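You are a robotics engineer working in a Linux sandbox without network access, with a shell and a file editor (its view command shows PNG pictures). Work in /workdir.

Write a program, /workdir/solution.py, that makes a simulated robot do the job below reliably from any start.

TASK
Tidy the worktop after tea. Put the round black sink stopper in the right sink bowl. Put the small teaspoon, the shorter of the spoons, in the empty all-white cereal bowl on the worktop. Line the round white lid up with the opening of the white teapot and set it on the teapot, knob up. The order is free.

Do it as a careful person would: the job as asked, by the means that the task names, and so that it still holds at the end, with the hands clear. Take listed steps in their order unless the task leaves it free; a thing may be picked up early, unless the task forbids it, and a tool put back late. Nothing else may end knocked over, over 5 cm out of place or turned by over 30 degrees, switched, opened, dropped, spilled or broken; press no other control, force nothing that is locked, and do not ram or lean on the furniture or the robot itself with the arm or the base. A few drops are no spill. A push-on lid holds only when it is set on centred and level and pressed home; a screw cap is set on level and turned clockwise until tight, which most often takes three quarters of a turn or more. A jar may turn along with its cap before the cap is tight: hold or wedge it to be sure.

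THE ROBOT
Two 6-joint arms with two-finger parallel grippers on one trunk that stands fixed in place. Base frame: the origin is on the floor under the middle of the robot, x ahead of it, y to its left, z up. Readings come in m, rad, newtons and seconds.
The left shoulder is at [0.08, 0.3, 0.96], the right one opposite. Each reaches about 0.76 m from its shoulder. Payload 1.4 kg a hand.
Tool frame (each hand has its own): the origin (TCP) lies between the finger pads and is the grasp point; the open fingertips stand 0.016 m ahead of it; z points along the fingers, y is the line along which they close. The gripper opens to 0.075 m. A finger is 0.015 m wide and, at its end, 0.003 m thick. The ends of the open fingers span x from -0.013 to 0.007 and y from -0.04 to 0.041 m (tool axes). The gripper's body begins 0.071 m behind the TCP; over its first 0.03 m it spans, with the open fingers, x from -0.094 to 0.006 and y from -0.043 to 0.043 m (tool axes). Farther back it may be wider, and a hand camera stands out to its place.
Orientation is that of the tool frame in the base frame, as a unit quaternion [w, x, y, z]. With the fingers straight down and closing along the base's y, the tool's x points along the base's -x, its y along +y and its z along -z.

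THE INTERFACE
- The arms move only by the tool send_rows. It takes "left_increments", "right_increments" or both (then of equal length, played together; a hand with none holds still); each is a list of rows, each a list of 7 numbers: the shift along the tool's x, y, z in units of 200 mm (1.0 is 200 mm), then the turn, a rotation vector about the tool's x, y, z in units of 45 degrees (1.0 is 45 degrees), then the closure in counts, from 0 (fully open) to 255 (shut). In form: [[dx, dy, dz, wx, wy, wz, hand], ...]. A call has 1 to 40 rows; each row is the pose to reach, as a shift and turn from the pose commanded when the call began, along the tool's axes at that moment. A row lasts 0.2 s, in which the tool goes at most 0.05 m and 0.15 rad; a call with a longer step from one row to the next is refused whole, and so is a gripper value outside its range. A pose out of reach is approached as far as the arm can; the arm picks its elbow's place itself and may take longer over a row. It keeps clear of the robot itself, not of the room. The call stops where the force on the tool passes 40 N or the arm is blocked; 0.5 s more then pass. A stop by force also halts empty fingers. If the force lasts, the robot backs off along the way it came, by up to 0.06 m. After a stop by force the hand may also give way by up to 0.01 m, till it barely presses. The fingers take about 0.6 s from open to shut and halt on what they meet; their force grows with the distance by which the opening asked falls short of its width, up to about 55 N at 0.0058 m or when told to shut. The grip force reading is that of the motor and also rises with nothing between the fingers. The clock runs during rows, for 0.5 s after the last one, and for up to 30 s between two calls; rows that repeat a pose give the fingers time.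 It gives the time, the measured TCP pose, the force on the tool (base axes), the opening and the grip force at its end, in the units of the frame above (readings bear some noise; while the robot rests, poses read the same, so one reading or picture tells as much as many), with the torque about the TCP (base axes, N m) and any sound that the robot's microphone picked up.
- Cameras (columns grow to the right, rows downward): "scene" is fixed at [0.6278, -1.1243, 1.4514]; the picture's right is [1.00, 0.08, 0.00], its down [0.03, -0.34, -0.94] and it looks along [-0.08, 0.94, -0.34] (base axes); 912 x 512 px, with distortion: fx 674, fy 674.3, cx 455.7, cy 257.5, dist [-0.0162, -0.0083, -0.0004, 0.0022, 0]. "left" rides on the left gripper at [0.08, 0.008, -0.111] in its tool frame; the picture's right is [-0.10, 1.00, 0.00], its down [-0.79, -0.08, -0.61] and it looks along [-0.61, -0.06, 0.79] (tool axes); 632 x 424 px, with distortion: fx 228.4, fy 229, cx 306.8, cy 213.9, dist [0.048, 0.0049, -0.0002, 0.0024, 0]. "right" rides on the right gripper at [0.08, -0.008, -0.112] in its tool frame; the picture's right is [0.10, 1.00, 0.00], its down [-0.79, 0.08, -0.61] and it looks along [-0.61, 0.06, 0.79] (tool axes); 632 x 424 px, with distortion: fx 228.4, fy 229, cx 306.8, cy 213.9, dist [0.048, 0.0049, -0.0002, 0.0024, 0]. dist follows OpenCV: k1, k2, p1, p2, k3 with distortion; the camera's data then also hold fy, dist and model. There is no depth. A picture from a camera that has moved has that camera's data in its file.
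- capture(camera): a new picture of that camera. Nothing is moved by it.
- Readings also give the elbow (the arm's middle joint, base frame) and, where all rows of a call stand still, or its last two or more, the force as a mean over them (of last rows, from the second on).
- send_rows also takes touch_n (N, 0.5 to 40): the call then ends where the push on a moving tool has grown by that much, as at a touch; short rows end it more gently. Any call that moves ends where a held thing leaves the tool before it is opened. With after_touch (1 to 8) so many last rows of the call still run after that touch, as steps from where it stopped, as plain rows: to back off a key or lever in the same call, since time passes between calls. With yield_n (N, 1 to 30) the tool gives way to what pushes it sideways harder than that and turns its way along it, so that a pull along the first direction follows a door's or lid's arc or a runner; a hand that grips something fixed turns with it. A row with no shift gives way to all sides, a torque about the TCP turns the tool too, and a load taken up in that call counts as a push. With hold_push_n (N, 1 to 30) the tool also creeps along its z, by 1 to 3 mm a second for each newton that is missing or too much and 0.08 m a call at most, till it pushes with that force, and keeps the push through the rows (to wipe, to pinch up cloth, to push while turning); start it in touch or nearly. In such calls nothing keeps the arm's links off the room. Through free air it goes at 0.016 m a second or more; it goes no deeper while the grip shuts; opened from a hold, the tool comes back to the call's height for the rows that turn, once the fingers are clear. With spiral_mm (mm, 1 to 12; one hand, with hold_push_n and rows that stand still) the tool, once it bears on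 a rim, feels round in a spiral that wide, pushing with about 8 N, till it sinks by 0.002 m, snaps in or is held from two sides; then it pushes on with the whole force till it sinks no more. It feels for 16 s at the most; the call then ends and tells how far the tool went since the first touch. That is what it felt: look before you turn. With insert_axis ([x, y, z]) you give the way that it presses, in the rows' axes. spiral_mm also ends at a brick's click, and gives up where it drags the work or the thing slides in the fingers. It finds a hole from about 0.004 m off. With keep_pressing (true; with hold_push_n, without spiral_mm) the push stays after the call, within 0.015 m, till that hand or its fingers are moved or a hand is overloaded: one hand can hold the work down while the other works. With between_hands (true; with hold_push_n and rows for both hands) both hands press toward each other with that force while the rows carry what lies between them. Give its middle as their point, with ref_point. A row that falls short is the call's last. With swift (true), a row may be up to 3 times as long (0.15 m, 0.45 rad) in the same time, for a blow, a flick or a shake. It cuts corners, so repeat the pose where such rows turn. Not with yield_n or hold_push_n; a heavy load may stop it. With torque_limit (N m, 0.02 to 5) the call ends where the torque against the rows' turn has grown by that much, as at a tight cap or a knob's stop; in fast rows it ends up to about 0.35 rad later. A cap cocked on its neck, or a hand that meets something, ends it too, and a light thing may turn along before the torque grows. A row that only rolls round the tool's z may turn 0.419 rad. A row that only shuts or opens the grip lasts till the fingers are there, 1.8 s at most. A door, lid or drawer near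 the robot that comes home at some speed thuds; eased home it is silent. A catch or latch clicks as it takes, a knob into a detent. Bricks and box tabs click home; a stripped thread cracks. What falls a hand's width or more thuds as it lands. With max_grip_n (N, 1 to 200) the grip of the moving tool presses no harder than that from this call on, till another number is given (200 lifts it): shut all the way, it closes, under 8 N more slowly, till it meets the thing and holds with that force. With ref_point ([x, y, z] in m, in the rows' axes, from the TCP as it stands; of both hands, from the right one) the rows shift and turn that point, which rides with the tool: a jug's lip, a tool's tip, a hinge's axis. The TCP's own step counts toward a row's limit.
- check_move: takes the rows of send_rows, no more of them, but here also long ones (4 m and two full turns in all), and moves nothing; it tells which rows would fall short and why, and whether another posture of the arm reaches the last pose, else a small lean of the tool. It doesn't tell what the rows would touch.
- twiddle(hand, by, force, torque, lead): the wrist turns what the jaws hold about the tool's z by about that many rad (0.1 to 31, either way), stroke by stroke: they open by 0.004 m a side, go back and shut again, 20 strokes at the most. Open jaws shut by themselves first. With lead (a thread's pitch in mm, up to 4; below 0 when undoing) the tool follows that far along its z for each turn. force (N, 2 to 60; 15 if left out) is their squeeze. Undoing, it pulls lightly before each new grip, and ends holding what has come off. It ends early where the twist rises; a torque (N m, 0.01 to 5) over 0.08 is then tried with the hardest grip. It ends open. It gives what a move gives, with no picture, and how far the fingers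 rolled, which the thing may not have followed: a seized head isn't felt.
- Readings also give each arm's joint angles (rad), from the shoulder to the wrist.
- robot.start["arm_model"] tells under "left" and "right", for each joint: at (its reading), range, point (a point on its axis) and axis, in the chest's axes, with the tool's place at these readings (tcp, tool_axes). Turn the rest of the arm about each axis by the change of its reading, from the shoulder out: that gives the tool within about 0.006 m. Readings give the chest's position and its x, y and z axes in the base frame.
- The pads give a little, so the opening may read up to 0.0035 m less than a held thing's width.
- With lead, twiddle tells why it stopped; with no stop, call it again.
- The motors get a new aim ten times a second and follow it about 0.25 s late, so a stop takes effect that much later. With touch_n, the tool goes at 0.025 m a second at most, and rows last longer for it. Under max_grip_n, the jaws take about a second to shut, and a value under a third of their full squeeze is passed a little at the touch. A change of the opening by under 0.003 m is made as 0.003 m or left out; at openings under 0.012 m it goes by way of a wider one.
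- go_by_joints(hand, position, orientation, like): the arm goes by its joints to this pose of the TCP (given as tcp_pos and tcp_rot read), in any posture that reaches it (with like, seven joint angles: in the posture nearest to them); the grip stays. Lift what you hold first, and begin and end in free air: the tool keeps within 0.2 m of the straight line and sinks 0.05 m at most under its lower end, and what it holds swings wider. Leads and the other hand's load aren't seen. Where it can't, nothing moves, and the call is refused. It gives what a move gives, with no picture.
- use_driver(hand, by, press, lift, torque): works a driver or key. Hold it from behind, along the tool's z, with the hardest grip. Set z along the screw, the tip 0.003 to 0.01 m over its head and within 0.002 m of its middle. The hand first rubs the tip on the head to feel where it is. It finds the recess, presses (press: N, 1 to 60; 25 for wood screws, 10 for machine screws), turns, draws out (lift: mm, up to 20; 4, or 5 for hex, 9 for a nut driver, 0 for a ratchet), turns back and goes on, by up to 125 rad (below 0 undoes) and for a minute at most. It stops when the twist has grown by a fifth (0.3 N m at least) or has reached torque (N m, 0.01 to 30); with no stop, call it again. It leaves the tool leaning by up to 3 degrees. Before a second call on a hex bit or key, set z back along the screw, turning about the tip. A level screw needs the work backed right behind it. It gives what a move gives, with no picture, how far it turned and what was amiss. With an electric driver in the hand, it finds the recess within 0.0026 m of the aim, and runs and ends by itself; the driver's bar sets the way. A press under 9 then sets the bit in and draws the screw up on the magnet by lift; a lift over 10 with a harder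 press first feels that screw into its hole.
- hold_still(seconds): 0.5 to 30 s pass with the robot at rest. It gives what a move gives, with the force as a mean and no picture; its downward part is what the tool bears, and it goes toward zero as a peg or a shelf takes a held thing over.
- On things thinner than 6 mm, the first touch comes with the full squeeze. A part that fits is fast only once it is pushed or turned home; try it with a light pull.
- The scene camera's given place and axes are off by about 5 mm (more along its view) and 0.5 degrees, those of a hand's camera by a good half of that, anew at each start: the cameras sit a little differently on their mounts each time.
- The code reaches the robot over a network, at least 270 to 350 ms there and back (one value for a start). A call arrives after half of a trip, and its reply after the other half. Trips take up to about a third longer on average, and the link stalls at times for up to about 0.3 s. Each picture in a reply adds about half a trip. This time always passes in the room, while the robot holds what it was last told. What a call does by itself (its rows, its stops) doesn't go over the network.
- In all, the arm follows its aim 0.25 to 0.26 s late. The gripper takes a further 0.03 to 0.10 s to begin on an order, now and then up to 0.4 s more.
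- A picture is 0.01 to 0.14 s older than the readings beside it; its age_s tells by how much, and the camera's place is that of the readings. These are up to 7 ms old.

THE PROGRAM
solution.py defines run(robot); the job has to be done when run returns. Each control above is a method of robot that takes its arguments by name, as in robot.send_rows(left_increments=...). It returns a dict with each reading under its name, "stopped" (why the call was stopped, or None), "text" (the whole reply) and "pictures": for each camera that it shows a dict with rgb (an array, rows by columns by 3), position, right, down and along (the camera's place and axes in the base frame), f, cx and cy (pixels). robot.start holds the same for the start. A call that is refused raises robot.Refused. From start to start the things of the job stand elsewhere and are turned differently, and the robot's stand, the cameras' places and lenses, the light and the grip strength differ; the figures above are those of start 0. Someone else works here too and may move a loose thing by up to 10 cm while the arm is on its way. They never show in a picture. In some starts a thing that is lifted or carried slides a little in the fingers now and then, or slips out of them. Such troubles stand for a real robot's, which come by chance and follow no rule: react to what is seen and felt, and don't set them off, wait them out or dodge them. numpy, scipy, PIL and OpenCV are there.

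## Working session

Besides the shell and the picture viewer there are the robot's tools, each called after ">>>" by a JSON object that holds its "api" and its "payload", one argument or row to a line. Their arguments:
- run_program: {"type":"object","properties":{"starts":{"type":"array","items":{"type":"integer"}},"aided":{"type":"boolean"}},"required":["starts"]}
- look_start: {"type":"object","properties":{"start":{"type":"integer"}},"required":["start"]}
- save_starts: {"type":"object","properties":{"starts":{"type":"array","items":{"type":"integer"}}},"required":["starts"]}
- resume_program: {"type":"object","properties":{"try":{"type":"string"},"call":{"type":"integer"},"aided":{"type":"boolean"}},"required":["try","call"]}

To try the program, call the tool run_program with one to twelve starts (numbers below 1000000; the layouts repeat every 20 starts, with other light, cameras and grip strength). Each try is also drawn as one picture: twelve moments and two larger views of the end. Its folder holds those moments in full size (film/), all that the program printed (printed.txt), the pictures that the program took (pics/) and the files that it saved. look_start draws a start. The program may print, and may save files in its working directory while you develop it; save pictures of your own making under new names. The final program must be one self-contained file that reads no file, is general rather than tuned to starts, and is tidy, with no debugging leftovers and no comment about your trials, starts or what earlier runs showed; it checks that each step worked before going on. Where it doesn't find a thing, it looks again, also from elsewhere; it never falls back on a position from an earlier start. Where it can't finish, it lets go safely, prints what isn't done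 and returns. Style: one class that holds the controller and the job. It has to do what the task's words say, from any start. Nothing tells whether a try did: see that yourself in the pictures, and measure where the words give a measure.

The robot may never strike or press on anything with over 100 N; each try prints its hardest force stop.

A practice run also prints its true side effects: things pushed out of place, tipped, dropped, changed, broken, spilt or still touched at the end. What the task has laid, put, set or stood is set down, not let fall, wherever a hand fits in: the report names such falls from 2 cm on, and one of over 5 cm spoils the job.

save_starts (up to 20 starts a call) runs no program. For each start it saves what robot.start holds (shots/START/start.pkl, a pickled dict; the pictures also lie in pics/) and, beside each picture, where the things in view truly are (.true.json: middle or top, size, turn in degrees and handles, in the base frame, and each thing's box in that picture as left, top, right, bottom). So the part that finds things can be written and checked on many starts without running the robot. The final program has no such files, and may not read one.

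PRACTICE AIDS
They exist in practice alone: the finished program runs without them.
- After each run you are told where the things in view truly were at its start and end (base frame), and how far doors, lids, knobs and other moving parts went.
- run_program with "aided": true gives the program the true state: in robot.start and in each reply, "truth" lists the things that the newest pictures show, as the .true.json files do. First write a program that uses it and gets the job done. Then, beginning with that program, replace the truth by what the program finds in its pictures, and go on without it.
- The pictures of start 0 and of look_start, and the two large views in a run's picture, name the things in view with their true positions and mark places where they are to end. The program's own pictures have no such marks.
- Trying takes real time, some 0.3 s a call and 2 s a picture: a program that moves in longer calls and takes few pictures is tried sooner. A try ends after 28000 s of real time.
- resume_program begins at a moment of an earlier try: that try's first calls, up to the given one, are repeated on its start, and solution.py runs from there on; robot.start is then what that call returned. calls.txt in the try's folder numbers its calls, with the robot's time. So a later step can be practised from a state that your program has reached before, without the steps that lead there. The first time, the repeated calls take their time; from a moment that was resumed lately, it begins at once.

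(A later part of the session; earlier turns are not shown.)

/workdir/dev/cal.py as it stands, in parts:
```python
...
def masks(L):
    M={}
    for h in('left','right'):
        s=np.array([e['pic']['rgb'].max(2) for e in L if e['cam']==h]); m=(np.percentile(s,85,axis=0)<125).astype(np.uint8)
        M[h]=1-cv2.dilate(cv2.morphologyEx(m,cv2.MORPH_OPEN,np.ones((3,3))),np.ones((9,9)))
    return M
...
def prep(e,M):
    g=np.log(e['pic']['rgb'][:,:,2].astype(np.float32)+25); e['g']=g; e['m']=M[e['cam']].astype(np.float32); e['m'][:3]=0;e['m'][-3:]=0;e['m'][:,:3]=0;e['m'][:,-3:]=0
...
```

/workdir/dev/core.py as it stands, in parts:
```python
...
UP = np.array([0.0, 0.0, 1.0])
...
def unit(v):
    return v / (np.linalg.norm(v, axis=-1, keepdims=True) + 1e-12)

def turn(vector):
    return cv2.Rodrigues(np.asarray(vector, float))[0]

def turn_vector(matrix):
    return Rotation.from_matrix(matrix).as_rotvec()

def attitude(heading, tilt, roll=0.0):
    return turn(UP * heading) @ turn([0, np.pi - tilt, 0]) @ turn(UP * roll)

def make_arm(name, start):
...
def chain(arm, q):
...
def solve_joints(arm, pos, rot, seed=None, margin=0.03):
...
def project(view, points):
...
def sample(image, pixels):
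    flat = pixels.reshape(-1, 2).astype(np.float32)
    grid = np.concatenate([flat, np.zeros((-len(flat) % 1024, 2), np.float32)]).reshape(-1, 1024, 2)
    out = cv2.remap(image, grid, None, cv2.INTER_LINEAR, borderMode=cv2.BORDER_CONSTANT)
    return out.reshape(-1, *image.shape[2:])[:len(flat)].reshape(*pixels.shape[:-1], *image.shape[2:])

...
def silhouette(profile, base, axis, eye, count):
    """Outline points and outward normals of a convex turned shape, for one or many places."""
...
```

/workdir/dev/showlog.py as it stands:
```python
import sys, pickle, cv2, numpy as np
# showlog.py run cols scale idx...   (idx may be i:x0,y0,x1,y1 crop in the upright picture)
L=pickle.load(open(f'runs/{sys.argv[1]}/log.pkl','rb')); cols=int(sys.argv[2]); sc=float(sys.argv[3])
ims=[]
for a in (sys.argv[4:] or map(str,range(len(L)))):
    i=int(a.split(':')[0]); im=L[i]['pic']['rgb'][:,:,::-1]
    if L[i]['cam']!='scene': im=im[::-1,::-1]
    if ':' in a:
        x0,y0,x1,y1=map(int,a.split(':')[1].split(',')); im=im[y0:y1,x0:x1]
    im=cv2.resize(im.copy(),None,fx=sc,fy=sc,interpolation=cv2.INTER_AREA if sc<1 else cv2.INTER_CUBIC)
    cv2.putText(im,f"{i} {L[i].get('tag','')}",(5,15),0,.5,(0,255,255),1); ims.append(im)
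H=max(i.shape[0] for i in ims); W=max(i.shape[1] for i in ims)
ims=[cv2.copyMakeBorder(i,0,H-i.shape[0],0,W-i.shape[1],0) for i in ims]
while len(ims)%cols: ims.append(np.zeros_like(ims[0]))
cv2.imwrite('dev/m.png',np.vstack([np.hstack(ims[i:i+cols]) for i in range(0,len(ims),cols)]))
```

```bash
cd /workdir
cat > dev/ctl.py <<'E'
from core import *
import pickle
class Ctl:
    def __init__(self, robot):
        self.robot = robot; self.state = robot.start; self.log=[]; self.truth=robot.start.get('truth')
        start = robot.start if 'arm_model' in robot.start else pickle.load(open('/workdir/shots/0/start.pkl','rb'))
        self.left, self.right = make_arm("left", start), make_arm("right", start)
        for arm in (self.left, self.right):
            arm.command = self.read_pose(arm); arm.opening=self.state[arm.name+'_gripper_width']
    def T(s,name): return [t for t in s.truth if t['name']==name][0]
    def joints(self, arm):
        return np.array(self.state[f"{arm.name}_joint angles"])[arm.used]
    def read_pose(self, arm):
        w, x, y, z = self.state[f"{arm.name}_tcp_rot"]
        return np.array(self.state[f"{arm.name}_tcp_pos"]), Rotation.from_quat([x, y, z, w]).as_matrix()
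    def correction(self, arm, q):
        (p0, r0), (p1, r1) = chain(arm, q)[:2], chain(arm, q + arm.offsets)[:2]
        return r1 @ r0.T, p1 - r1 @ r0.T @ p0
    def pose(self, arm):
        rot, shift = self.correction(arm, self.joints(arm))
        p, r = self.read_pose(arm)
        return rot @ p + shift, rot @ r
    def send(self, arm, poses, **options):
        closure = float(np.clip(255 * (1 - arm.opening / 0.075), 0, 255))
        for first in range(0, len(poses), 40):
            p0, r0 = arm.command
            part = poses[first:first + 40]
            rows = [[*map(float, r0.T @ (p - p0) / 0.2), *map(float, turn_vector(r0.T @ r) / (np.pi / 4)), closure] for p, r in part]
            self.state = self.robot.send_rows(**{f"{arm.name}_increments": rows}, **options)
            self.truth=self.state.get('truth',self.truth)
            extra=[l for l in self.state['text'].split('\n') if not l.startswith(('left_','right_','chest','clock')) and 'allow a turn' not in l]
            if extra: print('   >>',extra)
            if self.state["stopped"] or any("out of reach" in key for key in self.state):
                arm.command = self.read_pose(arm)
                return False
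            arm.command = part[-1]
        return True
    def spaced(self, arm, poses, step):
        poses = [arm.command] + poses
        out = []
        for (p0, r0), (p1, r1) in zip(poses, poses[1:]):
            spin = turn_vector(r0.T @ r1)
            n = int(max(1, np.ceil(np.linalg.norm(p1 - p0) / step), np.ceil(np.linalg.norm(spin) / min(0.13, 4 * step))))
            out += [(p0 + (p1 - p0) * i / n, r0 @ turn(spin * i / n)) for i in range(1, n + 1)]
        return out
    def swing(self, arm, pos, rot, step=.03):
        q0=self.joints(arm); q1=solve_joints(arm,np.array(pos,float),rot)
        if q1 is None: print('UNREACH',pos); return False
        n=int(np.abs(q1-q0).max()/.09)+1
        return self.send(arm,self.spaced(arm,[chain(arm,q0+(q1-q0)*i/n)[:2] for i in range(1,n+1)],step))
    def glide(self, arm, pos, rot, step=.015, keep=False, **o):
        q1=solve_joints(arm,np.array(pos,float),rot,self.joints(arm))
        if q1 is None: print('UNREACH',pos); return False
        p,r=chain(arm,q1)[:2]
        if keep:
            pm,rm=self.read_pose(arm); pc,rc=arm.command; p,r=p+pc-pm,rc@rm.T@r
        return self.send(arm,self.spaced(arm,[(p,r)],step),**o)
    def err(self,arm,pos,rot):
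        p,r=self.pose(arm); return np.round((p-pos)*1e3,1),np.round(np.degrees(turn_vector(r@rot.T)),1),self.state[arm.name+'_contact_force']
    def grip(self,arm,w,n=1,**o):
        arm.opening=w; self.send(arm,[arm.command]*n,**o); print('grip',w,self.state[arm.name+'_gripper_width'],self.state[arm.name+'_grasp_force'],self.state[arm.name+'_contact_force'])
    def rad(s,arm,p): return np.arctan2(p[1]-arm.points[0,1],p[0]-arm.points[0,0])
    def cap(s,c,tag=''):
        r=s.robot.capture(camera=c); p=r['pictures'][c]; s.truth=r.get('truth',s.truth)
        s.log.append(dict(cam=c,tag=tag,pic=p,state={k:v for k,v in s.state.items() if k not in('pictures','text','truth','arm_model')},truth=s.truth)); return p
    def save(s): pickle.dump(s.log,open('log.pkl','wb'))
E
cat > solution.py <<'E'
import sys; sys.path.insert(0,'/workdir/dev')
from ctl import *
D=np.radians
def run(robot):
    b=Ctl(robot); L,R=b.left,b.right
    R.offsets=D([0.36,-0.11,-1.8,1.2,0.48,-4.55]); L.offsets=D([0.63,-0.93,1.88,-2.0,0.61,-2.55])
    for a in(L,R):
        p,r=b.pose(a); b.glide(a,[.28,p[1],1.0],attitude(0,D(5)),.03)
    def look(a,p,yaw,tilt,roll=0,tag=''):
        if b.swing(a,p,attitude(b.rad(a,p) if yaw is None else D(yaw),D(tilt),D(roll))): b.cap(a.name,tag)
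    look(R,[.33,-.25,1.08],None,20)
    look(R,[.38,-.05,1.03],10,55)
    look(R,[.39,-.03,.985],5,75)
    look(R,[.39,-.03,.995],5,72)
    look(R,[.40,-.03,1.02],5,65)
    look(R,[.44,-.22,1.01],10,65)
    look(R,[.46,-.22,1.0],15,55)
    look(R,[.55,-.09,1.1],None,60)
    look(R,[.62,-.05,1.12],None,80)
    look(R,[.55,-.09,1.12],None,60)
    # settle tests
    for tgt,tilt in(([.45,-.1,1.0],20),([.45,-.1,.98],20),([.455,-.1,.98],20),([.45,-.105,.98],20),([.6,-.15,1.1],80),([.6,-.15,1.08],80)):
        r=attitude(b.rad(R,tgt),D(tilt)); b.swing(R,tgt,r); print('arrive',b.err(R,tgt,r))
        for i in range(4): b.glide(R,tgt,r,keep=True); print('   ',b.err(R,tgt,r))
    # touch tests
    for tn in(2,4,7):
        tgt=np.array([.45,-.11,.97]); r=attitude(b.rad(R,tgt),D(10)); b.swing(R,tgt+[0,0,.03],r); b.glide(R,tgt,r); print('before',b.err(R,tgt,r))
        b.glide(R,[.45,-.11,.912],r,step=.004,touch_n=tn); print('touch',tn,b.pose(R)[0].round(4),b.state['right_contact_force'])
        b.glide(R,tgt,r)
    b.save()
E
```

```text
(no output)
```

>>> {"api": "run_program", "payload": {
  "starts": [0],
  "aided": true
}}

```text
start 0: the program ran to its end; ended at 88 s after 64 calls; force stops 0; side effects: none; picture: runs/005_start0/film.png
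truly, at the start (base frame, m): sink stopper middle [0.427, 0.199, 0.918], turned 68.0 degrees; teaspoon middle [0.532, -0.207, 0.917], turned -73.0 degrees; cereal bowl middle [0.7, -0.18, 0.944], turned -90.0 degrees; teapot lid middle [0.436, -0.019, 0.93], turned -46.0 degrees; teapot middle [0.696, -0.01, 0.969], turned 0.0 degrees; dishwasher program dial middle [0.39, -0.221, 0.777], turned to 0.0 degrees (shut 0.0, open 240.0); dishwasher power button middle [0.399, -0.163, 0.771], slid to -0.0 (shut 0.0, open 0.002); dishwasher start button middle [0.399, -0.499, 0.771], slid to -0.0 (shut 0.0, open 0.002); dirty mug middle [0.53, -0.518, 0.957], turned -90.0 degrees; right sink cupboard door middle [0.411, 0.219, 0.495], turned to 0.0 degrees (shut 0.0, open 100.0); dirty mug middle [0.51, -0.668, 0.957], turned -90.0 degrees; dirty fork middle [0.672, -0.49, 0.921], turned -86.0 degrees; dishwasher door middle [0.436, -0.261, 0.467], turned to -0.0 degrees (shut 0.0, open 88.0)
truly, at the end (base frame, m): sink stopper middle [0.427, 0.199, 0.918], turned 68.0 degrees; teaspoon middle [0.532, -0.207, 0.917], turned -73.0 degrees; cereal bowl middle [0.7, -0.18, 0.944], turned -90.0 degrees; teapot lid middle [0.513, -0.035, 0.93], turned -42.0 degrees; teapot middle [0.696, -0.01, 0.969], turned 0.0 degrees; dirty mug middle [0.53, -0.518, 0.957], turned -90.0 degrees; disposer button middle [0.88, -0.075, 0.923], slid to -0.0 (shut 0.0, open 0.006)
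truly, parts that move: dishwasher program dial turns from 0 (shut) to 240 (open) degrees: 0 at the start, 0 to 0 on the way, 0 at the end; dishwasher power button slides from 0 (shut) to 2 (open) mm: -0 at the start, -0 to -0 on the way, -0 at the end; dishwasher start button slides from 0 (shut) to 2 (open) mm: -0 at the start, -0 to -0 on the way, -0 at the end; right sink cupboard door turns from 0 (shut) to 100 (open) degrees: 0 at the start, 0 to 0 on the way, 0 at the end; dishwasher door turns from 0 (shut) to 88 (open) degrees: -0 at the start, -0 to -0 on the way, -0 at the end; disposer button slides from 0 (shut) to 6 (open) mm: -0 at the start, -0 to -0 on the way, -0 at the end
.1, -0.1, -0.1]), [-1.7, -1.3, -1.8])
arrive (array([-2.1,  0.8,  2.5]), array([ 0.3, -0.5,  0.2]), [-4.2, -2.3, -1.0])
    (array([ 0.1,  1. , -0.8]), array([-0. ,  0.2,  0.1]), [-3.7, -2.0, -2.0])
    (array([ 0.8,  0.3, -0.7]), array([ 0.1,  0.1, -0.2]), [-2.6, -0.1, -0.8])
    (array([ 0.6,  0.2, -0.6]), array([ 0. ,  0.2, -0.2]), [-1.4, 0.1, -1.4])
    (array([ 0.5, -0. , -0.7]), array([-0.2,  0.1, -0.2]), [-2.3, -0.7, -0.7])
arrive (array([-1.2,  0.9, -5.7]), array([-0.6,  0.9,  0.1]), [6.0, 3.4, 0.6])
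    (array([0.1, 1. , 1. ]), array([ 0.1, -0.2,  0.1]), [2.9, 1.4, 0.5])
    (array([ 0.6, -0.5,  1. ]), array([-0. , -0.2, -0. ]), [2.9, 2.8, 1.0])
    (array([ 0.2, -0.4, -0.2]), array([ 0.1, -0.1,  0. ]), [5.4, 4.1, 1.6])
    (array([ 0. , -0.2, -0.2]), array([ 0.1, -0.1,  0. ]), [5.4, 2.7, 2.4])
arrive (array([ 2. ,  3.8, -6.8]), array([-0.2,  1. ,  0.1]), [2.5, 1.6, -0.5])
    (array([ 0.4, -0.9,  1.9]), array([ 0.1, -0.3,  0. ]), [6.1, 1.4, 0.4])
    (array([ 0.1, -0.7,  1.3]), array([ 0.1, -0.3,  0. ]), [3.3, 0.9, -1.3])
    (array([-0.5, -1.7, -0.8]), array([-0. , -0.1, -0.2]), [3.1, 1.0, -2.7])
    (array([-1.1, -0.2, -1. ]), array([-0., -0., -0.]), [1.1, 0.4, -0.4])
arrive (array([-0.7, -0.5, 10. ]), array([ 0.2, -0.7, -0.1]), [-0.8, -1.0, 3.6])
    (array([-0.3, -0.2, -3.1]), array([-0.2,  0.3, -0.1]), [-0.3, -0.8, 1.5])
    (array([ 0.1,  0.7, -2.6]), array([-0.1,  0.1, -0. ]), [-1.2, -0.7, 1.8])
    (array([ 0.3, -0.1, -2.4]), array([-0.2,  0.2, -0.1]), [-1.4, -0.3, -0.5])
    (array([ 0.3,  0.3, -2.3]), array([-0. ,  0.1,  0.1]), [-1.1, -1.1, -0.8])
before (array([ 0.9, -0.9, -5.2]), array([-0.5,  0.7, -0.1]), [8.3, 2.1, 3.1])
   >> ["stopped in row 2 (right hand): the force on the tool changed by as much as was asked; the commanded pose now lies on the row's line, as far along as the tool got"]
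touch 2 [ 0.4503 -0.1111  0.9624] [4.1, 1.3, 0.6]
before (array([ 0.1, -0.8, -3.9]), array([-0.2,  0.1, -0.1]), [8.9, 3.9, 3.0])
   >> ["stopped in row 2 (right hand): the force on the tool changed by as much as was asked; the commanded pose now lies on the row's line, as far along as the tool got"]
touch 4 [ 0.4505 -0.1111  0.9636] [5.3, 1.6, 1.8]
before (array([-0.2,  0.7, -2.1]), array([ 0. , -0.2,  0. ]), [7.5, 3.8, 2.7])
   >> ["stopped in row 3 (right hand): the force on the tool changed by as much as was asked; the commanded pose now lies on the row's line, as far along as the tool got"]
touch 7 [ 0.4483 -0.1098  0.9625] [-1.0, -0.5, -0.4]
```

```bash
cd /workdir; python3 -c "
import pickle
L=pickle.load(open('runs/005_start0/log.pkl','rb'))
for i,e in enumerate(L):
    print(i,e['state']['right_tcp_pos'],e['pic']['position'],[(t['centre'],t['yaw']) for t in e['truth'] if t['name']=='teapot lid'])
"; head -12 runs/005_start0/printed.txt; python3 dev/showlog.py 005_start0 3 0.9 1 2 3 4 5 6 7 8 9
```

```text
0 [0.3299, -0.2484, 1.0721] [ 0.2188 -0.2695  1.1513] [([0.436, -0.019, 0.93], -46.0)]
1 [0.3797, -0.0509, 1.0236] [ 0.2446 -0.0765  1.0241] [([0.436, -0.019, 0.93], -46.0)]
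2 [0.3889, -0.0317, 0.979] [ 0.2606 -0.044   0.9316] [([0.436, -0.019, 0.93], -46.0)]
3 [0.3872, -0.0333, 0.9783] [ 0.256  -0.0467  0.9396] [([0.436, -0.019, 0.93], -46.0)]
4 [0.3972, -0.0286, 1.0082] [ 0.2628 -0.0421  0.9839] [([0.436, -0.019, 0.93], -46.0)]
5 [0.4372, -0.2184, 0.9971] [ 0.3039 -0.2423  0.9749] [([0.436, -0.019, 0.93], -46.0)]
6 [0.4545, -0.218, 0.9894] [ 0.3218 -0.2537  0.9885] [([0.436, -0.019, 0.93], -46.0)]
7 [0.5481, -0.0902, 1.0908] [ 0.4231 -0.1457  1.0793] [([0.436, -0.019, 0.93], -46.0)]
8 [0.6191, -0.0527, 1.117] [ 0.5063 -0.1039  1.0582] [([0.436, -0.019, 0.93], -46.0)]
9 [0.552, -0.0859, 1.1009] [ 0.4269 -0.1417  1.0918] [([0.436, -0.019, 0.93], -46.0)]
arrive (array([ 0.7, -2.5,  2.8]), array([-0. , -0.3, -0.3]), [-6.5, -4.7, -4.4])
    (array([-0.8,  0.8,  3. ]), array([ 0. , -0.5,  0.1]), [0.9, -0.1, 1.9])
    (array([ 0. ,  0.8, -0.2]), array([ 0.1, -0.1,  0. ]), [0.1, 0.5, 1.9])
    (array([ 0.1,  0.4, -0.4]), array([ 0.1, -0.1,  0. ]), [-1.1, -0.7, 0.9])
    (array([-1.3, -0. , -2.7]), array([-0.2,  0.4, -0. ]), [-4.1, -2.6, -2.2])
arrive (array([-0.8,  1. , -2.8]), array([-0.5,  0.9,  0.1]), [6.0, 3.2, 2.7])
    (array([ 0.1,  0.2, -1.4]), array([-0. ,  0.1, -0.1]), [5.3, 3.1, 1.2])
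    (array([ 0.1,  0.2, -1.5]), array([-0.1,  0.1,  0. ]), [1.9, 0.6, -1.1])
    (array([0.9, 0.5, 0.9]), array([ 0.3, -0.5,  0. ]), [-1.9, -1.0, -3.2])
    (array([-1. , -0.7,  0.3]), array([ 0.1, -0.1, -0.1]), [-1.7, -1.3, -1.8])
arrive (array([-2.1,  0.8,  2.5]), array([ 0.3, -0.5,  0.2]), [-4.2, -2.3, -1.0])
    (array([ 0.1,  1. , -0.8]), array([-0. ,  0.2,  0.1]), [-3.7, -2.0, -2.0])
```

View /workdir/dev/m.png

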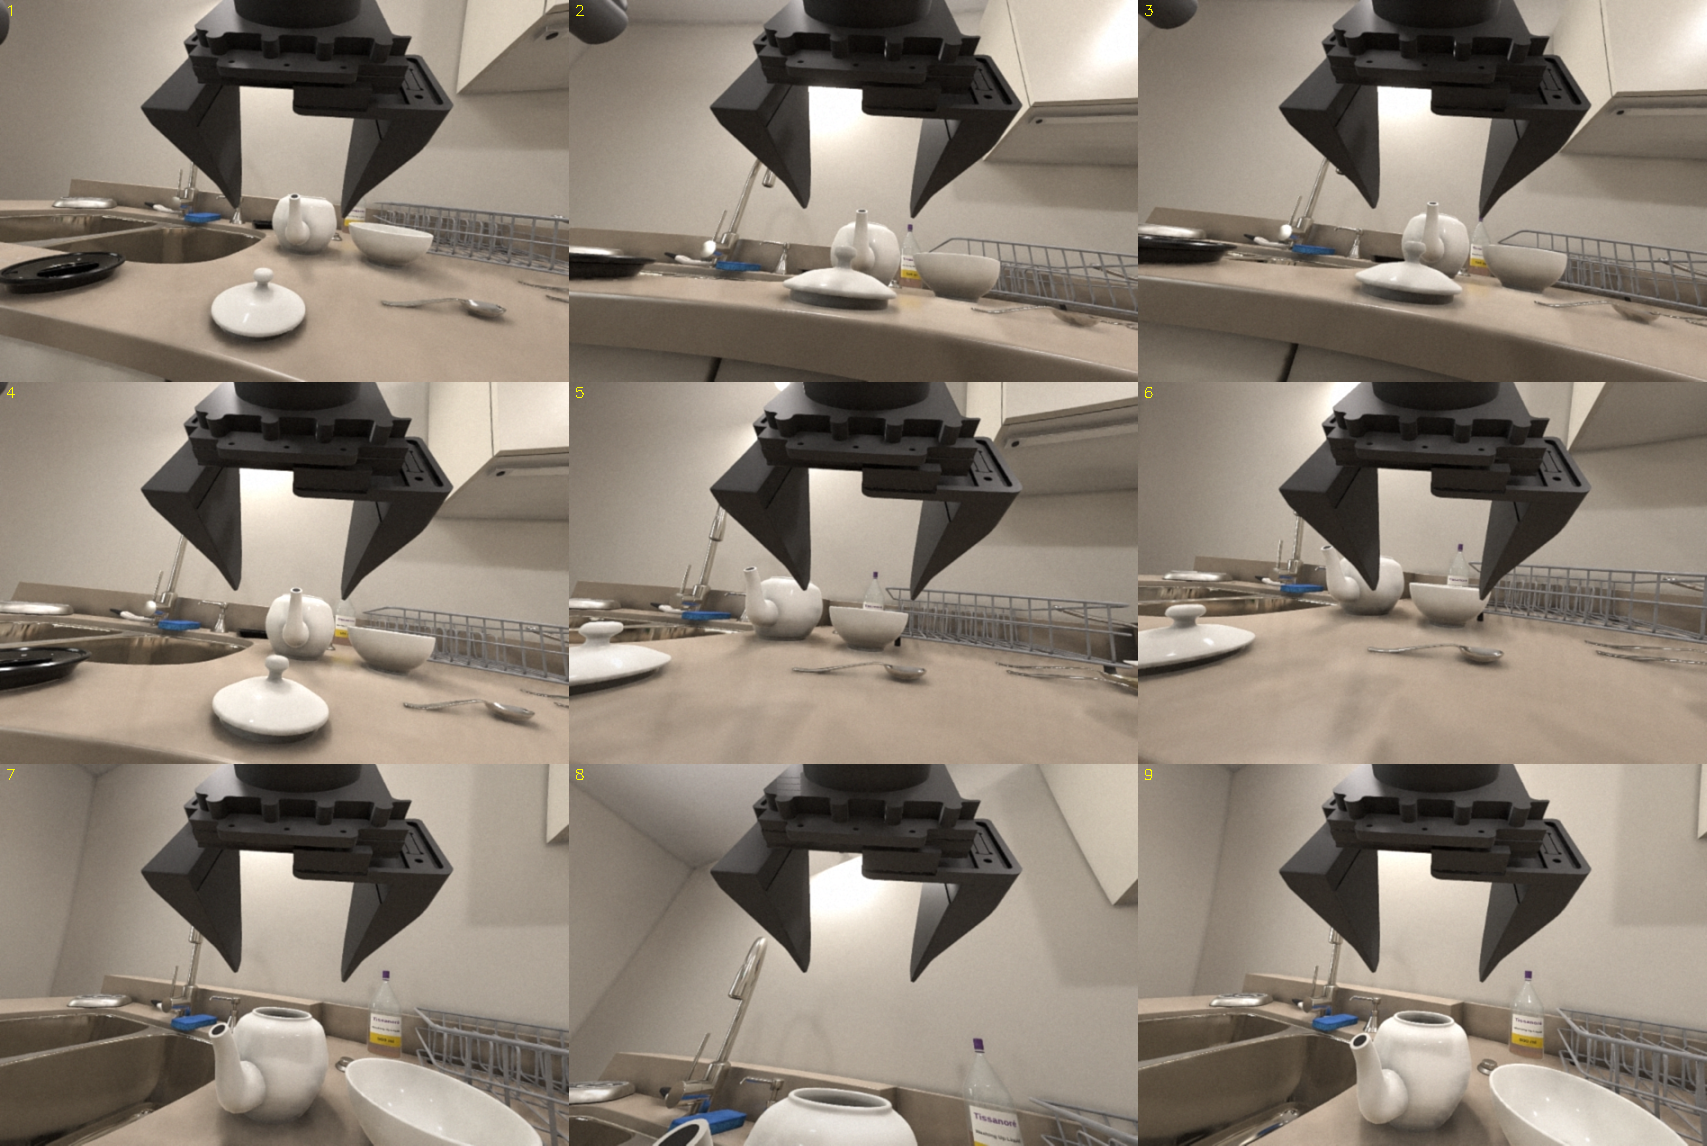

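```bash
cd /workdir
cat > dev/prof.py <<'E'
import sys; sys.path.insert(0,'dev')
import cal, pickle
from core import *
from scipy.interpolate import CubicSpline
np.set_printoptions(linewidth=200,suppress=True)
PR={'lid':[(.0400,.008),(.0425,.009),(.043,.0105),(.042,.0125),(.035,.0165),(.025,.021),(.012,.0245)],
 'knob':[(.005,.0295),(.008,.0318),(.0088,.0345),(.008,.0372),(.005,.0393),(.001,.040)],
 'flange':[(.033,0),(.0345,.002),(.0345,.008)],
 'stopper':[(.039,0),(.040,.001),(.0445,.014),(.0445,.016),(.043,.017)],
 'recess':[(.0215,.0125)],
 'bowl':[(.03,0),(.042,.009),(.053,.02),(.064,.037),(.071,.054),(.075,.066),(.074,.068)],
 'teapot':[(.042,0),(.052,.01),(.060,.024),(.067,.042),(.07,.06),(.069,.078),(.064,.094),(.056,.105),(.048,.111)],
 'rim':[(.041,.114),(.0415,.117),(.040,.119)],
 'mouth':[(.037,.117)]}
OB={'lid':'teapot lid','knob':'teapot lid','flange':'teapot lid','stopper':'sink stopper','recess':'sink stopper','bowl':'cereal bowl','teapot':'teapot','rim':'teapot','mouth':'teapot'}
PO={'lid':-1,'knob':0,'flange':0,'stopper':1,'recess':1,'bowl':0,'teapot':0,'rim':0,'mouth':1}
PR={k:np.array(v) for k,v in PR.items()}
def sm(k,p):
    if k in('bowl','teapot','knob'): t=np.linspace(0,len(p)-1,4*len(p)-3); return CubicSpline(np.arange(len(p)),p)(t)
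    return p
def mkview(e,d):
    p=e['pic']; t=np.array(e['state'][e['cam']+'_tcp_pos']); R=turn(d[:3])
    return Rec(pos=R@(p['position']-t)+t+d[3:],axes=np.array([p['right'],p['down'],p['along']])@R.T,fx=p['f'],fy=p['fy'],cx=p['cx'],cy=p['cy'],dist=p['dist'])
def base(e,k):
    T=[t for t in e['truth'] if t['name']==OB[k]][0]; c=np.array([*T['centre'][:2],.91])
    if OB[k]=='teapot': a=np.radians(T['yaw']); c[:2]+=.0044*np.array([np.cos(a),np.sin(a)])
    return c
def trace(e,k,w):
    v=mkview(e,e['d']); b=base(e,k); X,N=silhouette(sm(k,PR[k]),b,UP,v.pos,64); u=project(v,X)
    T=np.cross(N,X-v.pos); t=project(v,X+1e-4*unit(T))-u; n=unit(np.c_[t[:,1],-t[:,0]]); n*=np.sign(((project(v,X+1e-4*N)-u)*n).sum(1))[:,None]
    o=np.arange(-w,w+.01,.25); q=u[:,None]+o[None,:,None]*n[:,None]
    g=sample(e['b'],q+.5*n[:,None])-sample(e['b'],q-.5*n[:,None]); s=np.linalg.norm(g,axis=2)/1.73
    if PO[k]: s=s*(np.sign(g[...,2])==PO[k])
    j=s.argmax(1); ok=(sample(e['m'],q).min(1)>.9)&(s.max(1)>5)&(j>0)&(j<len(o)-1)&(((X-v.pos)@v.axes[2])>.03)
    el=unit(v.pos-b-[0,0,PR[k][:,1].mean()])[2]
    if k=='flange': ok&=(el<.2)&(N[:,2]<.3)
    if k=='knob': ok&=(el<.6)&(N[:,2]>-.5)
    if k=='recess': ok&=el>.6
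    if k=='mouth': ok&=el>.15
    if k=='rim': ok&=(N[:,2]>0)&(el<.35)
    if k=='teapot': ok&=(N[:,2]<.8)
    if np.linalg.norm(b-v.pos)>.5: ok[:]=False
    return ok,u+o[j][:,None]*n,n,X,N
def res(e,k,d,prof=None):
    ok,t,n,X,N=e['tr'][k]; v=mkview(e,d)
    if prof is not None:
        p=sm(k,prof); h=np.linalg.norm(N[:,:2],axis=1); j=(h[:,None]*p[:,0]+N[:,2:]*p[:,1]).argmax(1); X=base(e,k)+unit(N*[1,1,0])*p[j,:1]+UP*p[j,1:]
    return ((project(v,X)-t)*n).sum(1)[ok]
if __name__=='__main__':
    E=[]; g=np.array([0.0431,0.9202,0.0445,0.926,0.0752,0.9778,0.0372,1.0267,0.3804,0.0044])
    from kin import Kin
    JO={('0','right'):[0.36,-0.11,-1.8,1.2,0.48,-4.55,.55,.08,0,2.1,-1,0],('0','left'):[0.63,-0.93,1.88,-2.54,0.61,-2.55,0,-.49,0,-5,.9,-3.8],('7','right'):[.16,.75,-1.2,2.7,2.31,-2.23,-.2,.42,0,-1.1,-1.1,2.6],('7','left'):[-.3,0,0,1.2,.5,.9,0,0,0,0,0,0]}
    for r in('003_start0','003_start7','004_start0','005_start0'):
        L=[e for e in pickle.load(open(f'runs/{r}/log.pkl','rb')) if e['cam']!='scene']
        if r[:3]=='003': M=cal.masks(L); globals()['M'+r[-1]]=M
        M=globals()['M'+r[-1]]; st=pickle.load(open(f'shots/{r[-1]}/start.pkl','rb'))
        for i,e in enumerate(L):
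            if r=='004_start0' and 7<=i<=13: continue
            cal.prep(e,M); e['id']=(r,i); e['b']=cv2.GaussianBlur(e['pic']['rgb'].astype(np.float32),(0,0),.6); h=e['cam']
            a=make_arm(h,st); q=np.array(e['state'][h+'_joint angles'])[a.used]; x=np.array(JO[(r[-1],h)]); p0,r0=chain(a,q)[:2]; p1,r1=chain(a,q+np.radians(x[:6]))[:2]
            e['d']=e['d0']=np.r_[turn_vector(r1@turn(np.radians(x[6:9]))@r0.T),p1-p0+r1@x[9:]*1e-3]; E.append(e)
    for it,w in enumerate((6,5,4,3,3,2.5,2.5,2,2,2,2,2,1.5,1.5)):
        for e in E:
            e['tr']={k:trace(e,k,w) for k in PR}
            e['d']=least_squares(lambda d:np.concatenate([res(e,k,d)/.4 for k in PR]+[(d-e['d0'])/np.r_[[.01]*3,[.003]*3]]),e['d'],loss='cauchy' if it>2 else 'soft_l1',x_scale=[.01]*3+[.001]*3).x
        if it<3: continue
        for k in PR:
            P0=PR[k].copy()
            PR[k]=P0+least_squares(lambda x:np.concatenate([res(e,k,e['d'],P0+x.reshape(-1,2))/.4 for e in E]+[x/.0003]),np.zeros(P0.size),loss='soft_l1',x_scale=.001,diff_step=None).x.reshape(-1,2)
    for k in PR:
        r=np.concatenate([res(e,k,e['d'],PR[k]) for e in E]); print(k,PR[k].round(4).tolist(),len(r),np.median(np.abs(r)).round(2))
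    pickle.dump((PR,{e['id']:e['d'] for e in E}),open('dev/prof.pkl','wb'))
    ims=[]; D={e['id']:e for e in E}
    for id,k in((('005_start0',2),'lid'),(('005_start0',4),'lid'),(('004_start0',18),'stopper'),(('003_start0',18),'stopper'),(('005_start0',7),'teapot'),(('005_start0',8),'rim'),(('004_start0',3),'teapot'),(('004_start0',5),'bowl')):
        e=D[id]; v=mkview(e,e['d']); u=project(v,e['tr'][k][3]); c=(u.min(0)+u.max(0))/2; s=-360/np.ptp(u,axis=0).max()
        im=cv2.warpAffine(e['pic']['rgb'][:,:,::-1],np.array([[s,0,220-s*c[0]],[0,s,220-s*c[1]]]),(440,440),flags=cv2.INTER_CUBIC)
        for kk in PR:
            if OB[kk]==OB[k]:
                for p in (project(v,trace(e,kk,2)[3])-c)*s+220: cv2.circle(im,(int(p[0]*16),int(p[1]*16)),14,(0,0,255),-1,cv2.LINE_AA,4)
        ims.append(im)
    cv2.imwrite('dev/m.png',np.vstack([np.hstack(ims[:4]),np.hstack(ims[4:])]))
E
time python3 dev/prof.py
```

```text
lid [[0.0419, 0.0088], [0.0426, 0.0088], [0.0428, 0.0106], [0.0424, 0.0112], [0.0345, 0.0155], [0.0259, 0.0197], [0.0112, 0.0224]] 1865 0.21
knob [[0.005, 0.0295], [0.0079, 0.0316], [0.0097, 0.0353], [0.0086, 0.0393], [0.0075, 0.0399], [0.001, 0.0398]] 882 0.24
flange [[0.0357, 0.0002], [0.0342, 0.0022], [0.0345, 0.008]] 17 0.02
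stopper [[0.037, -0.0009], [0.0383, -0.0005], [0.0441, 0.0143], [0.0442, 0.0167], [0.0438, 0.0166]] 1179 0.25
recess [[0.0215, 0.0119]] 593 0.27
bowl [[0.0265, -0.0002], [0.0412, 0.0121], [0.0527, 0.0202], [0.0659, 0.0378], [0.0718, 0.0538], [0.0746, 0.0658], [0.0726, 0.0699]] 1329 0.24
teapot [[0.043, 0.0011], [0.0507, 0.0091], [0.0595, 0.0255], [0.067, 0.0409], [0.0707, 0.0607], [0.0684, 0.0773], [0.0635, 0.0944], [0.058, 0.1054], [0.0478, 0.1112]] 962 0.25
rim [[0.041, 0.114], [0.044, 0.1165], [0.042, 0.1184]] 428 0.25
mouth [[0.0381, 0.1167]] 977 0.27
real	4m3.384s
user	3m54.932s
sys	0m1.494s
```

View /workdir/dev/m.png

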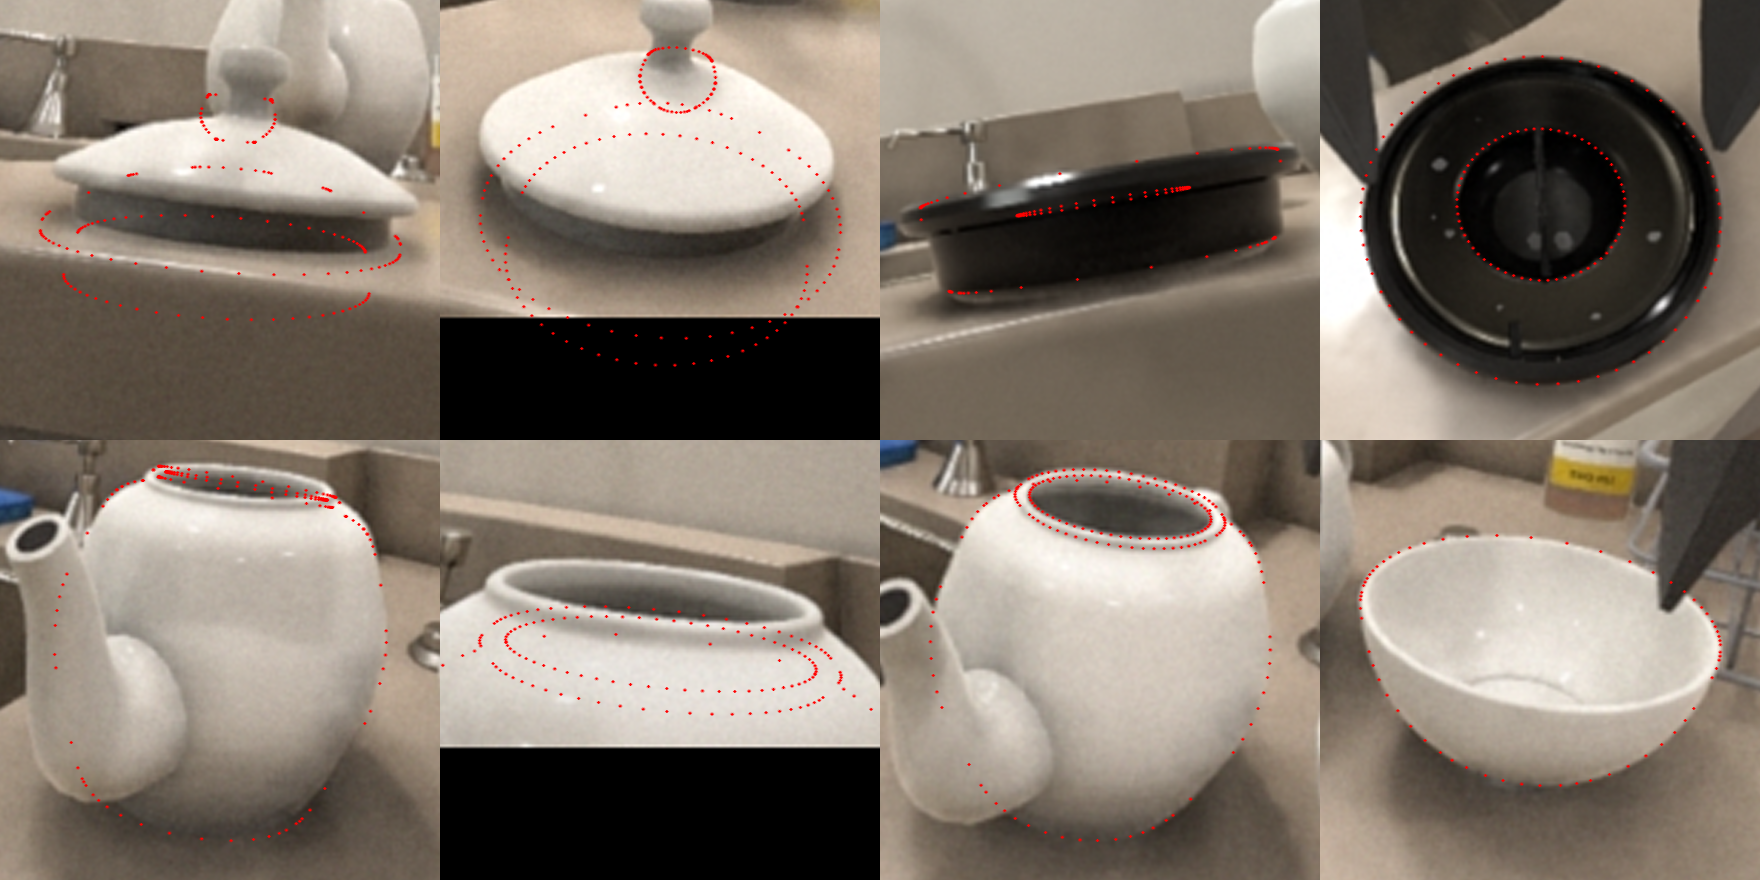

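```bash
cd /workdir; cat > dev/prof2.py <<'E'
import sys; sys.path.insert(0,'dev')
import prof, cal, pickle
from prof import *
P1,DD=pickle.load(open('dev/prof.pkl','rb'))
PR.update({k:np.array(v) for k,v in {'lid':[(.0405,.008),(.0425,.0088),(.0428,.0105),(.0415,.012),(.0345,.016),(.0255,.020),(.012,.0235)],
 'knob':[(.005,.0295),(.008,.0316),(.0092,.035),(.0083,.0382),(.005,.0396),(.001,.040)],'flange':[(.035,0),(.036,.001),(.036,.008)],
 'stopper':[(.038,0),(.039,.001),(.0443,.0135),(.0443,.0155),(.0425,.017)],'recess':[(.0215,.012)],
 'bowl':[(.028,0),(.041,.011),(.0535,.021),(.0655,.0378),(.0718,.0538),(.0748,.0658),(.0735,.068)],'teapot':P1['teapot'],'rim':[(.042,.114),(.044,.1165),(.042,.1187)],'mouth':[(.0381,.1168)]}.items()})
def load():
    E=[]
    for r in('003_start0','003_start7','004_start0','005_start0'):
        L=[e for e in pickle.load(open(f'runs/{r}/log.pkl','rb')) if e['cam']!='scene']
        if r[:3]=='003': globals()['M'+r[-1]]=cal.masks(L)
        M=globals()['M'+r[-1]]; st=pickle.load(open(f'shots/{r[-1]}/start.pkl','rb'))
        for i,e in enumerate(L):
            if (r,i) not in DD: continue
            cal.prep(e,M); e['id']=(r,i); e['b']=cv2.GaussianBlur(e['pic']['rgb'].astype(np.float32),(0,0),.6); e['d']=DD[e['id']].copy(); e['arm']=make_arm(e['cam'],st); e['q']=np.array(e['state'][e['cam']+'_joint angles'])[e['arm'].used]; E.append(e)
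    return E
def coarse(e):
    b=cv2.GaussianBlur(e['b'][:,:,2],(0,0),1.2); G=np.dstack([cv2.Sobel(b,-1,1,0)*e['m'],cv2.Sobel(b,-1,0,1)*e['m']])/8
    tr=[trace(e,k,2) for k in('lid','stopper','bowl','teapot','rim','mouth')]; X=np.vstack([t[3] for t in tr]); n=np.vstack([t[2] for t in tr])
    def sc(d): return np.tanh(np.abs((sample(G,project(mkview(e,d),X))*n).sum(1))/5).sum()-.5*(((d-e['d'])/S0)**2).sum()
    rng=np.random.default_rng(0); S0=S=np.r_[[.02]*3,[.006]*3]; C=e['d']+rng.normal(size=(3000,6))*S
    for it in range(5):
        s=np.array([sc(d) for d in C]); top=C[np.argsort(-s)[:10]]; S=S*.5; C=np.vstack([top,np.repeat(top,40,0)+rng.normal(size=(400,6))*S])
    e['d']=top[0]
def posefit(e,w):
    e['tr']={k:trace(e,k,w) for k in PR}; d=e['d']; S=np.r_[[.02]*3,[.005]*3]
    f=lambda d:np.concatenate([res(e,k,d)/.4 for k in PR])
    r=f(d); J=np.array([(f(d+1e-5*v)-r)/1e-5 for v in np.eye(6)]).T; x=np.zeros(6)
    for _ in range(5): W=1/(1+(r+J@x)**2); H=(J.T*W)@J; x=np.linalg.solve(H+np.diag(1/S**2),-(J.T*W)@r)
    e['d']=d+x; e['H']=H
def proffit(E,k):
    P0=PR[k]; f=lambda P:np.concatenate([res(e,k,e['d'],P)/.4 for e in E]); r=f(P0)
    J=np.array([(f(P0+1e-5*v.reshape(-1,2))-r)/1e-5 for v in np.eye(P0.size)]).T; x=np.zeros(P0.size)
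    for _ in range(5): W=1/(1+(r+J@x)**2); x=np.linalg.solve((J.T*W)@J+np.eye(P0.size)/.0002**2,-(J.T*W)@r)
    PR[k]=P0+x.reshape(-1,2); return len(r),np.median(np.abs(r))*.4
def show(E,items):
    ims=[]; D={e['id']:e for e in E}
    for id,k in items:
        e=D[id]; v=mkview(e,e['d']); u=project(v,e['tr'][k][3]); c=(u.min(0)+u.max(0))/2; s=-330/np.ptp(u,axis=0).max()
        im=cv2.warpAffine(e['pic']['rgb'][:,:,::-1],np.array([[s,0,200-s*c[0]],[0,s,170-s*c[1]]]),(400,300),flags=cv2.INTER_CUBIC)
        for kk in PR:
            if OB[kk]==OB[k]:
                for p in (project(v,trace(e,kk,2)[3])-c)*s+[200,170]: cv2.circle(im,(int(p[0]*16),int(p[1]*16)),14,(0,0,255),-1,cv2.LINE_AA,4)
        ims.append(im)
    cv2.imwrite('dev/m.png',np.vstack([np.hstack(ims[:4]),np.hstack(ims[4:])]))
if __name__=='__main__':
    E=load()
    for e in E: coarse(e)
    for it,w in enumerate((4,3,2.5,2,2,2,1.5,1.5,1.5)):
        for e in E: posefit(e,w)
        if it>1: o={k:proffit(E,k) for k in PR}
    for k in PR: print(k,PR[k].round(4).tolist(),o[k])
    pickle.dump((PR,{e['id']:e['d'] for e in E},{e['id']:e['H'] for e in E}),open('dev/prof2.pkl','wb'))
    show(E,((('005_start0',2),'lid'),(('005_start0',4),'lid'),(('004_start0',18),'stopper'),(('003_start0',18),'stopper'),(('005_start0',7),'teapot'),(('005_start0',8),'rim'),(('004_start0',3),'teapot'),(('005_start0',5),'bowl')))
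E
time python3 dev/prof2.py
cat > dev/jm.py <<'E'
import sys; sys.path.insert(0,'dev')
from prof2 import *
_,DD2,HH=pickle.load(open('dev/prof2.pkl','rb'))
E=load()
def tau(a,q):
    p,r,P,A=chain(a,q); m=[(P[2],1.,1),(P[3],1.,2),(P[4]+.06*r[:,2],1.,3)]
    return np.array([sum(np.cross(c-P[j],[0,0,-w])@A[j] for c,w,n in m if n>=j) for j in range(6)])
for s in '07':
  for h in('right','left'):
    G=[e for e in E if e['id'][0][-1]==s and e['cam']==h]
    for flex in(0,1):
        def pred(x,e):
            a=e['arm']; p0,r0=chain(a,e['q'])[:2]; p1,r1=chain(a,e['q']+x[:6]+flex*tau(a,e['q'])*np.r_[0,x[12:15],0,0])[:2]
            return np.r_[turn_vector(r1@turn(x[6:9])@r0.T),p1-p0+r1@x[9:12]]
        for e in G: C=np.linalg.inv(HH[e['id']]/4+np.diag(1/np.r_[[.1]*3,[.05]*3]**2))+np.diag(np.r_[[.003]*3,[.001]*3]**2); e['W']=np.linalg.cholesky(np.linalg.inv(C)).T
        S=np.r_[[.05]*6,[.005]*3,[.003]*3,[.05,.1,.3]]
        f=lambda x:np.concatenate([e['W']@(pred(x,e)-DD2[e['id']]) for e in G]+[x/S])
        o=least_squares(f,np.zeros(15),loss='cauchy',x_scale=S); x=o.x
        print(s,h,flex,'dq',np.degrees(x[:6]).round(2),'mount',np.degrees(x[6:9]).round(2),(x[9:12]*1e3).round(1),x[12:].round(3),'cost',o.cost.round(1),len(G))
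    if h=='right' and s=='0':
        for e in G:
            d=DD2[e['id']]-pred(x,e); print('   ',e['id'][0][:3],e['id'][1],np.degrees(d[:3]).round(1),(d[3:]*1e3).round(1),np.linalg.norm(e['W']@d).round(1),tau(e['arm'],e['q'])[1:4].round(2))
E
python3 dev/jm.py
```

```text
lid [[0.0403, 0.0076], [0.0425, 0.0085], [0.0427, 0.0105], [0.0422, 0.0112], [0.0343, 0.0154], [0.0255, 0.0195], [0.0117, 0.0228]] (2196, np.float64(0.21430998617431782))
knob [[0.005, 0.0294], [0.0075, 0.0321], [0.0097, 0.0347], [0.0084, 0.0396], [0.0055, 0.0399], [0.0009, 0.0401]] (979, np.float64(0.22031157799314124))
flange [[0.0361, 0.0004], [0.0366, 0.0009], [0.0359, 0.008]] (73, np.float64(0.2072110035604915))
stopper [[0.0386, -0.0003], [0.0388, 0.001], [0.044, 0.0135], [0.0441, 0.0162], [0.0424, 0.0178]] (1230, np.float64(0.25138825960266614))
recess [[0.0214, 0.0113]] (586, np.float64(0.2652624139640114))
bowl [[0.0276, -0.0005], [0.0408, 0.0112], [0.0536, 0.021], [0.0659, 0.0378], [0.072, 0.0534], [0.0745, 0.0659], [0.0727, 0.0698]] (1365, np.float64(0.23764492691744535))
teapot [[0.0426, 0.0005], [0.0504, 0.0088], [0.0599, 0.0255], [0.0673, 0.041], [0.0708, 0.0606], [0.0682, 0.0775], [0.0635, 0.0943], [0.0579, 0.1055], [0.0478, 0.1112]] (1002, np.float64(0.23948694131539208))
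rim [[0.042, 0.114], [0.0435, 0.1164], [0.0413, 0.1188]] (461, np.float64(0.23605200705546264))
mouth [[0.0382, 0.1167]] (995, np.float64(0.2574829777216173))
0 right 0 dq [ 0.4   0.46 -0.59  0.4   0.56 -4.7 ] mount [ 0.45 -0.39 -0.01] [ 3.1  0.  -2.1] [0. 0. 0.] cost 72.8 31
0 right 1 dq [ 0.4   0.05 -0.43  0.21  0.52 -4.7 ] mount [ 0.49 -0.38 -0.01] [ 3.   0.1 -1.3] [0.004 0.    0.032] cost 71.7 31
    003 0 [ 0.1 -0.1 -0.3] [-0.8 -0.3 -0.6] 0.8 [0.51 0.54 0.08]
    003 1 [-0.3  0.5 -2.3] [-2.2  3.2  2.1] 9.5 [0.72 0.53 0.08]
    003 2 [ 0.   0.1 -0.2] [ 0.3 -0.2 -0. ] 1.1 [0.66 0.52 0.09]
    003 3 [ 0. -0. -0.] [-0.8  0.7 -0.3] 1.0 [0.86 0.47 0.1 ]
    003 4 [ 0.2 -0.4 -0.2] [-1.4 -2.2 -1. ] 2.6 [0.95 0.48 0.12]
    003 5 [ 0.2  0.1 -0.1] [ 2.5 -1.7 -1.2] 2.6 [1.03 0.52 0.14]
    003 6 [ 0.2 -1.  -0.1] [-1.8  0.5 -4.7] 3.4 [0.83 0.55 0.09]
    003 7 [-0.1 -0.2 -0.5] [-0.6  1.  -0.6] 2.2 [0.82 0.55 0.09]
    003 8 [-0.  -0.1 -0.2] [ 2.4 -0.3 -1. ] 3.0 [1.07 0.55 0.08]
    003 9 [-0.2  0.1 -0.2] [ 2.   0.9 -0.6] 2.8 [0.78 0.62 0.12]
    003 10 [-0.2  0.   0. ] [ 0.9  1.5 -0. ] 2.0 [0.58 0.62 0.12]
    003 11 [ 0.2 -0.  -0.2] [-0.6  0.9  0.1] 1.4 [1.13 0.51 0.08]
    003 12 [-0.4  9.4  0. ] [-4.5 -0.4 26.1] 10.6 [1.22 0.53 0.07]
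    003 13 [-0.1  0.2  0.4] [ 0.6 -1.1  2.5] 1.2 [0.33 0.54 0.08]
    004 0 [0.2 0.2 0. ] [ 0.8 -1.7 -0.3] 1.1 [0.5  0.54 0.08]
    004 1 [-0.1  0.2 -0.2] [ 1.4 -0.5  0.8] 1.8 [0.78 0.5  0.09]
    004 2 [ 0.  -0.1  0. ] [-1.2  1.5  0.2] 1.9 [0.98 0.46 0.11]
    004 3 [-0.1 -0.3 -0.6] [-0.3 -0.6 -0.3] 2.8 [1.09 0.5  0.12]
    004 4 [-0.1 -0.3 -0.4] [-2.   2.2 -0.3] 2.4 [1.13 0.47 0.13]
    004 5 [ 0.   0.2 -0.2] [-0.6  1.2  0.7] 1.4 [1.12 0.46 0.11]
    004 6 [-0.  -0.1  0. ] [-0.3  1.1 -0.8] 1.4 [1.12 0.45 0.1 ]
    005 0 [ 0.4 -0.5 -0.7] [-2.7 -0.1 -3. ] 1.4 [0.49 0.55 0.08]
    005 1 [-0.  -0.1 -0. ] [ 1.  -0.3 -0.1] 1.3 [0.57 0.62 0.12]
    005 2 [-0.   0.   0.2] [-1.  -1.2  0.5] 1.8 [0.57 0.55 0.12]
    005 3 [-0.2  0.1  0.5] [-2.   0.6  0.1] 3.4 [0.58 0.57 0.12]
    005 4 [-2.1  1.9  0.9] [-1.8 -0.8 11.8] 17.2 [0.62 0.61 0.12]
    005 5 [-3.1  0.3  1. ] [-1.9 -4.2 12.5] 14.7 [0.41 0.62 0.14]
    005 6 [-0.2  0.1 -0.3] [-0.4  1.9  0.7] 2.0 [0.52 0.62 0.13]
    005 7 [  3.  -10.5   4.7] [-11.  -22.1 -33.7] 23.0 [0.87 0.63 0.14]
    005 8 [-0.1  0.1 -0.4] [ 0.8 -1.9  0.4] 2.5 [0.97 0.64 0.14]
    005 9 [-0.2 -0.5 -0.4] [-2.9  2.3 -2.3] 3.1 [0.89 0.63 0.13]
0 left 0 dq [ 0.58 -0.98  1.64 -1.81  0.44 -2.65] mount [-0.39 -0.21  0.01] [-4.6  0.7  2.5] [0. 0. 0.] cost 51.5 14
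0 left 1 dq [ 0.48 -1.87  0.51 -1.76  0.37 -2.78] mount [-0.37 -0.28  0.01] [-5.1  0.3  3.2] [0.017 0.033 0.039] cost 49.9 14
7 right 0 dq [ 0.39  1.81 -2.    2.89  2.62 -1.97] mount [-0.21  0.1  -0.01] [ 1.3 -0.6 -2.5] [0. 0. 0.] cost 32.3 14
7 right 1 dq [ 0.32  2.25 -2.57  2.06  2.57 -2.01] mount [-0.25  0.01 -0.01] [ 1.4 -0.2 -0.6] [-0.011  0.011  0.194] cost 28.6 14
7 left 0 dq [-0.44  0.69 -0.76  1.02 -1.07  0.58] mount [ 0.07  0.02 -0.01] [ 0.3  1.5 -1.3] [0. 0. 0.] cost 16.6 8
7 left 1 dq [-0.35  1.09 -0.63  0.85 -0.97  0.67] mount [ 0.19 -0.02 -0.02] [-0.3  1.9 -1. ] [-0.009 -0.004  0.059] cost 15.2 8
real	0m42.665s
user	0m39.924s
sys	0m0.691s
```

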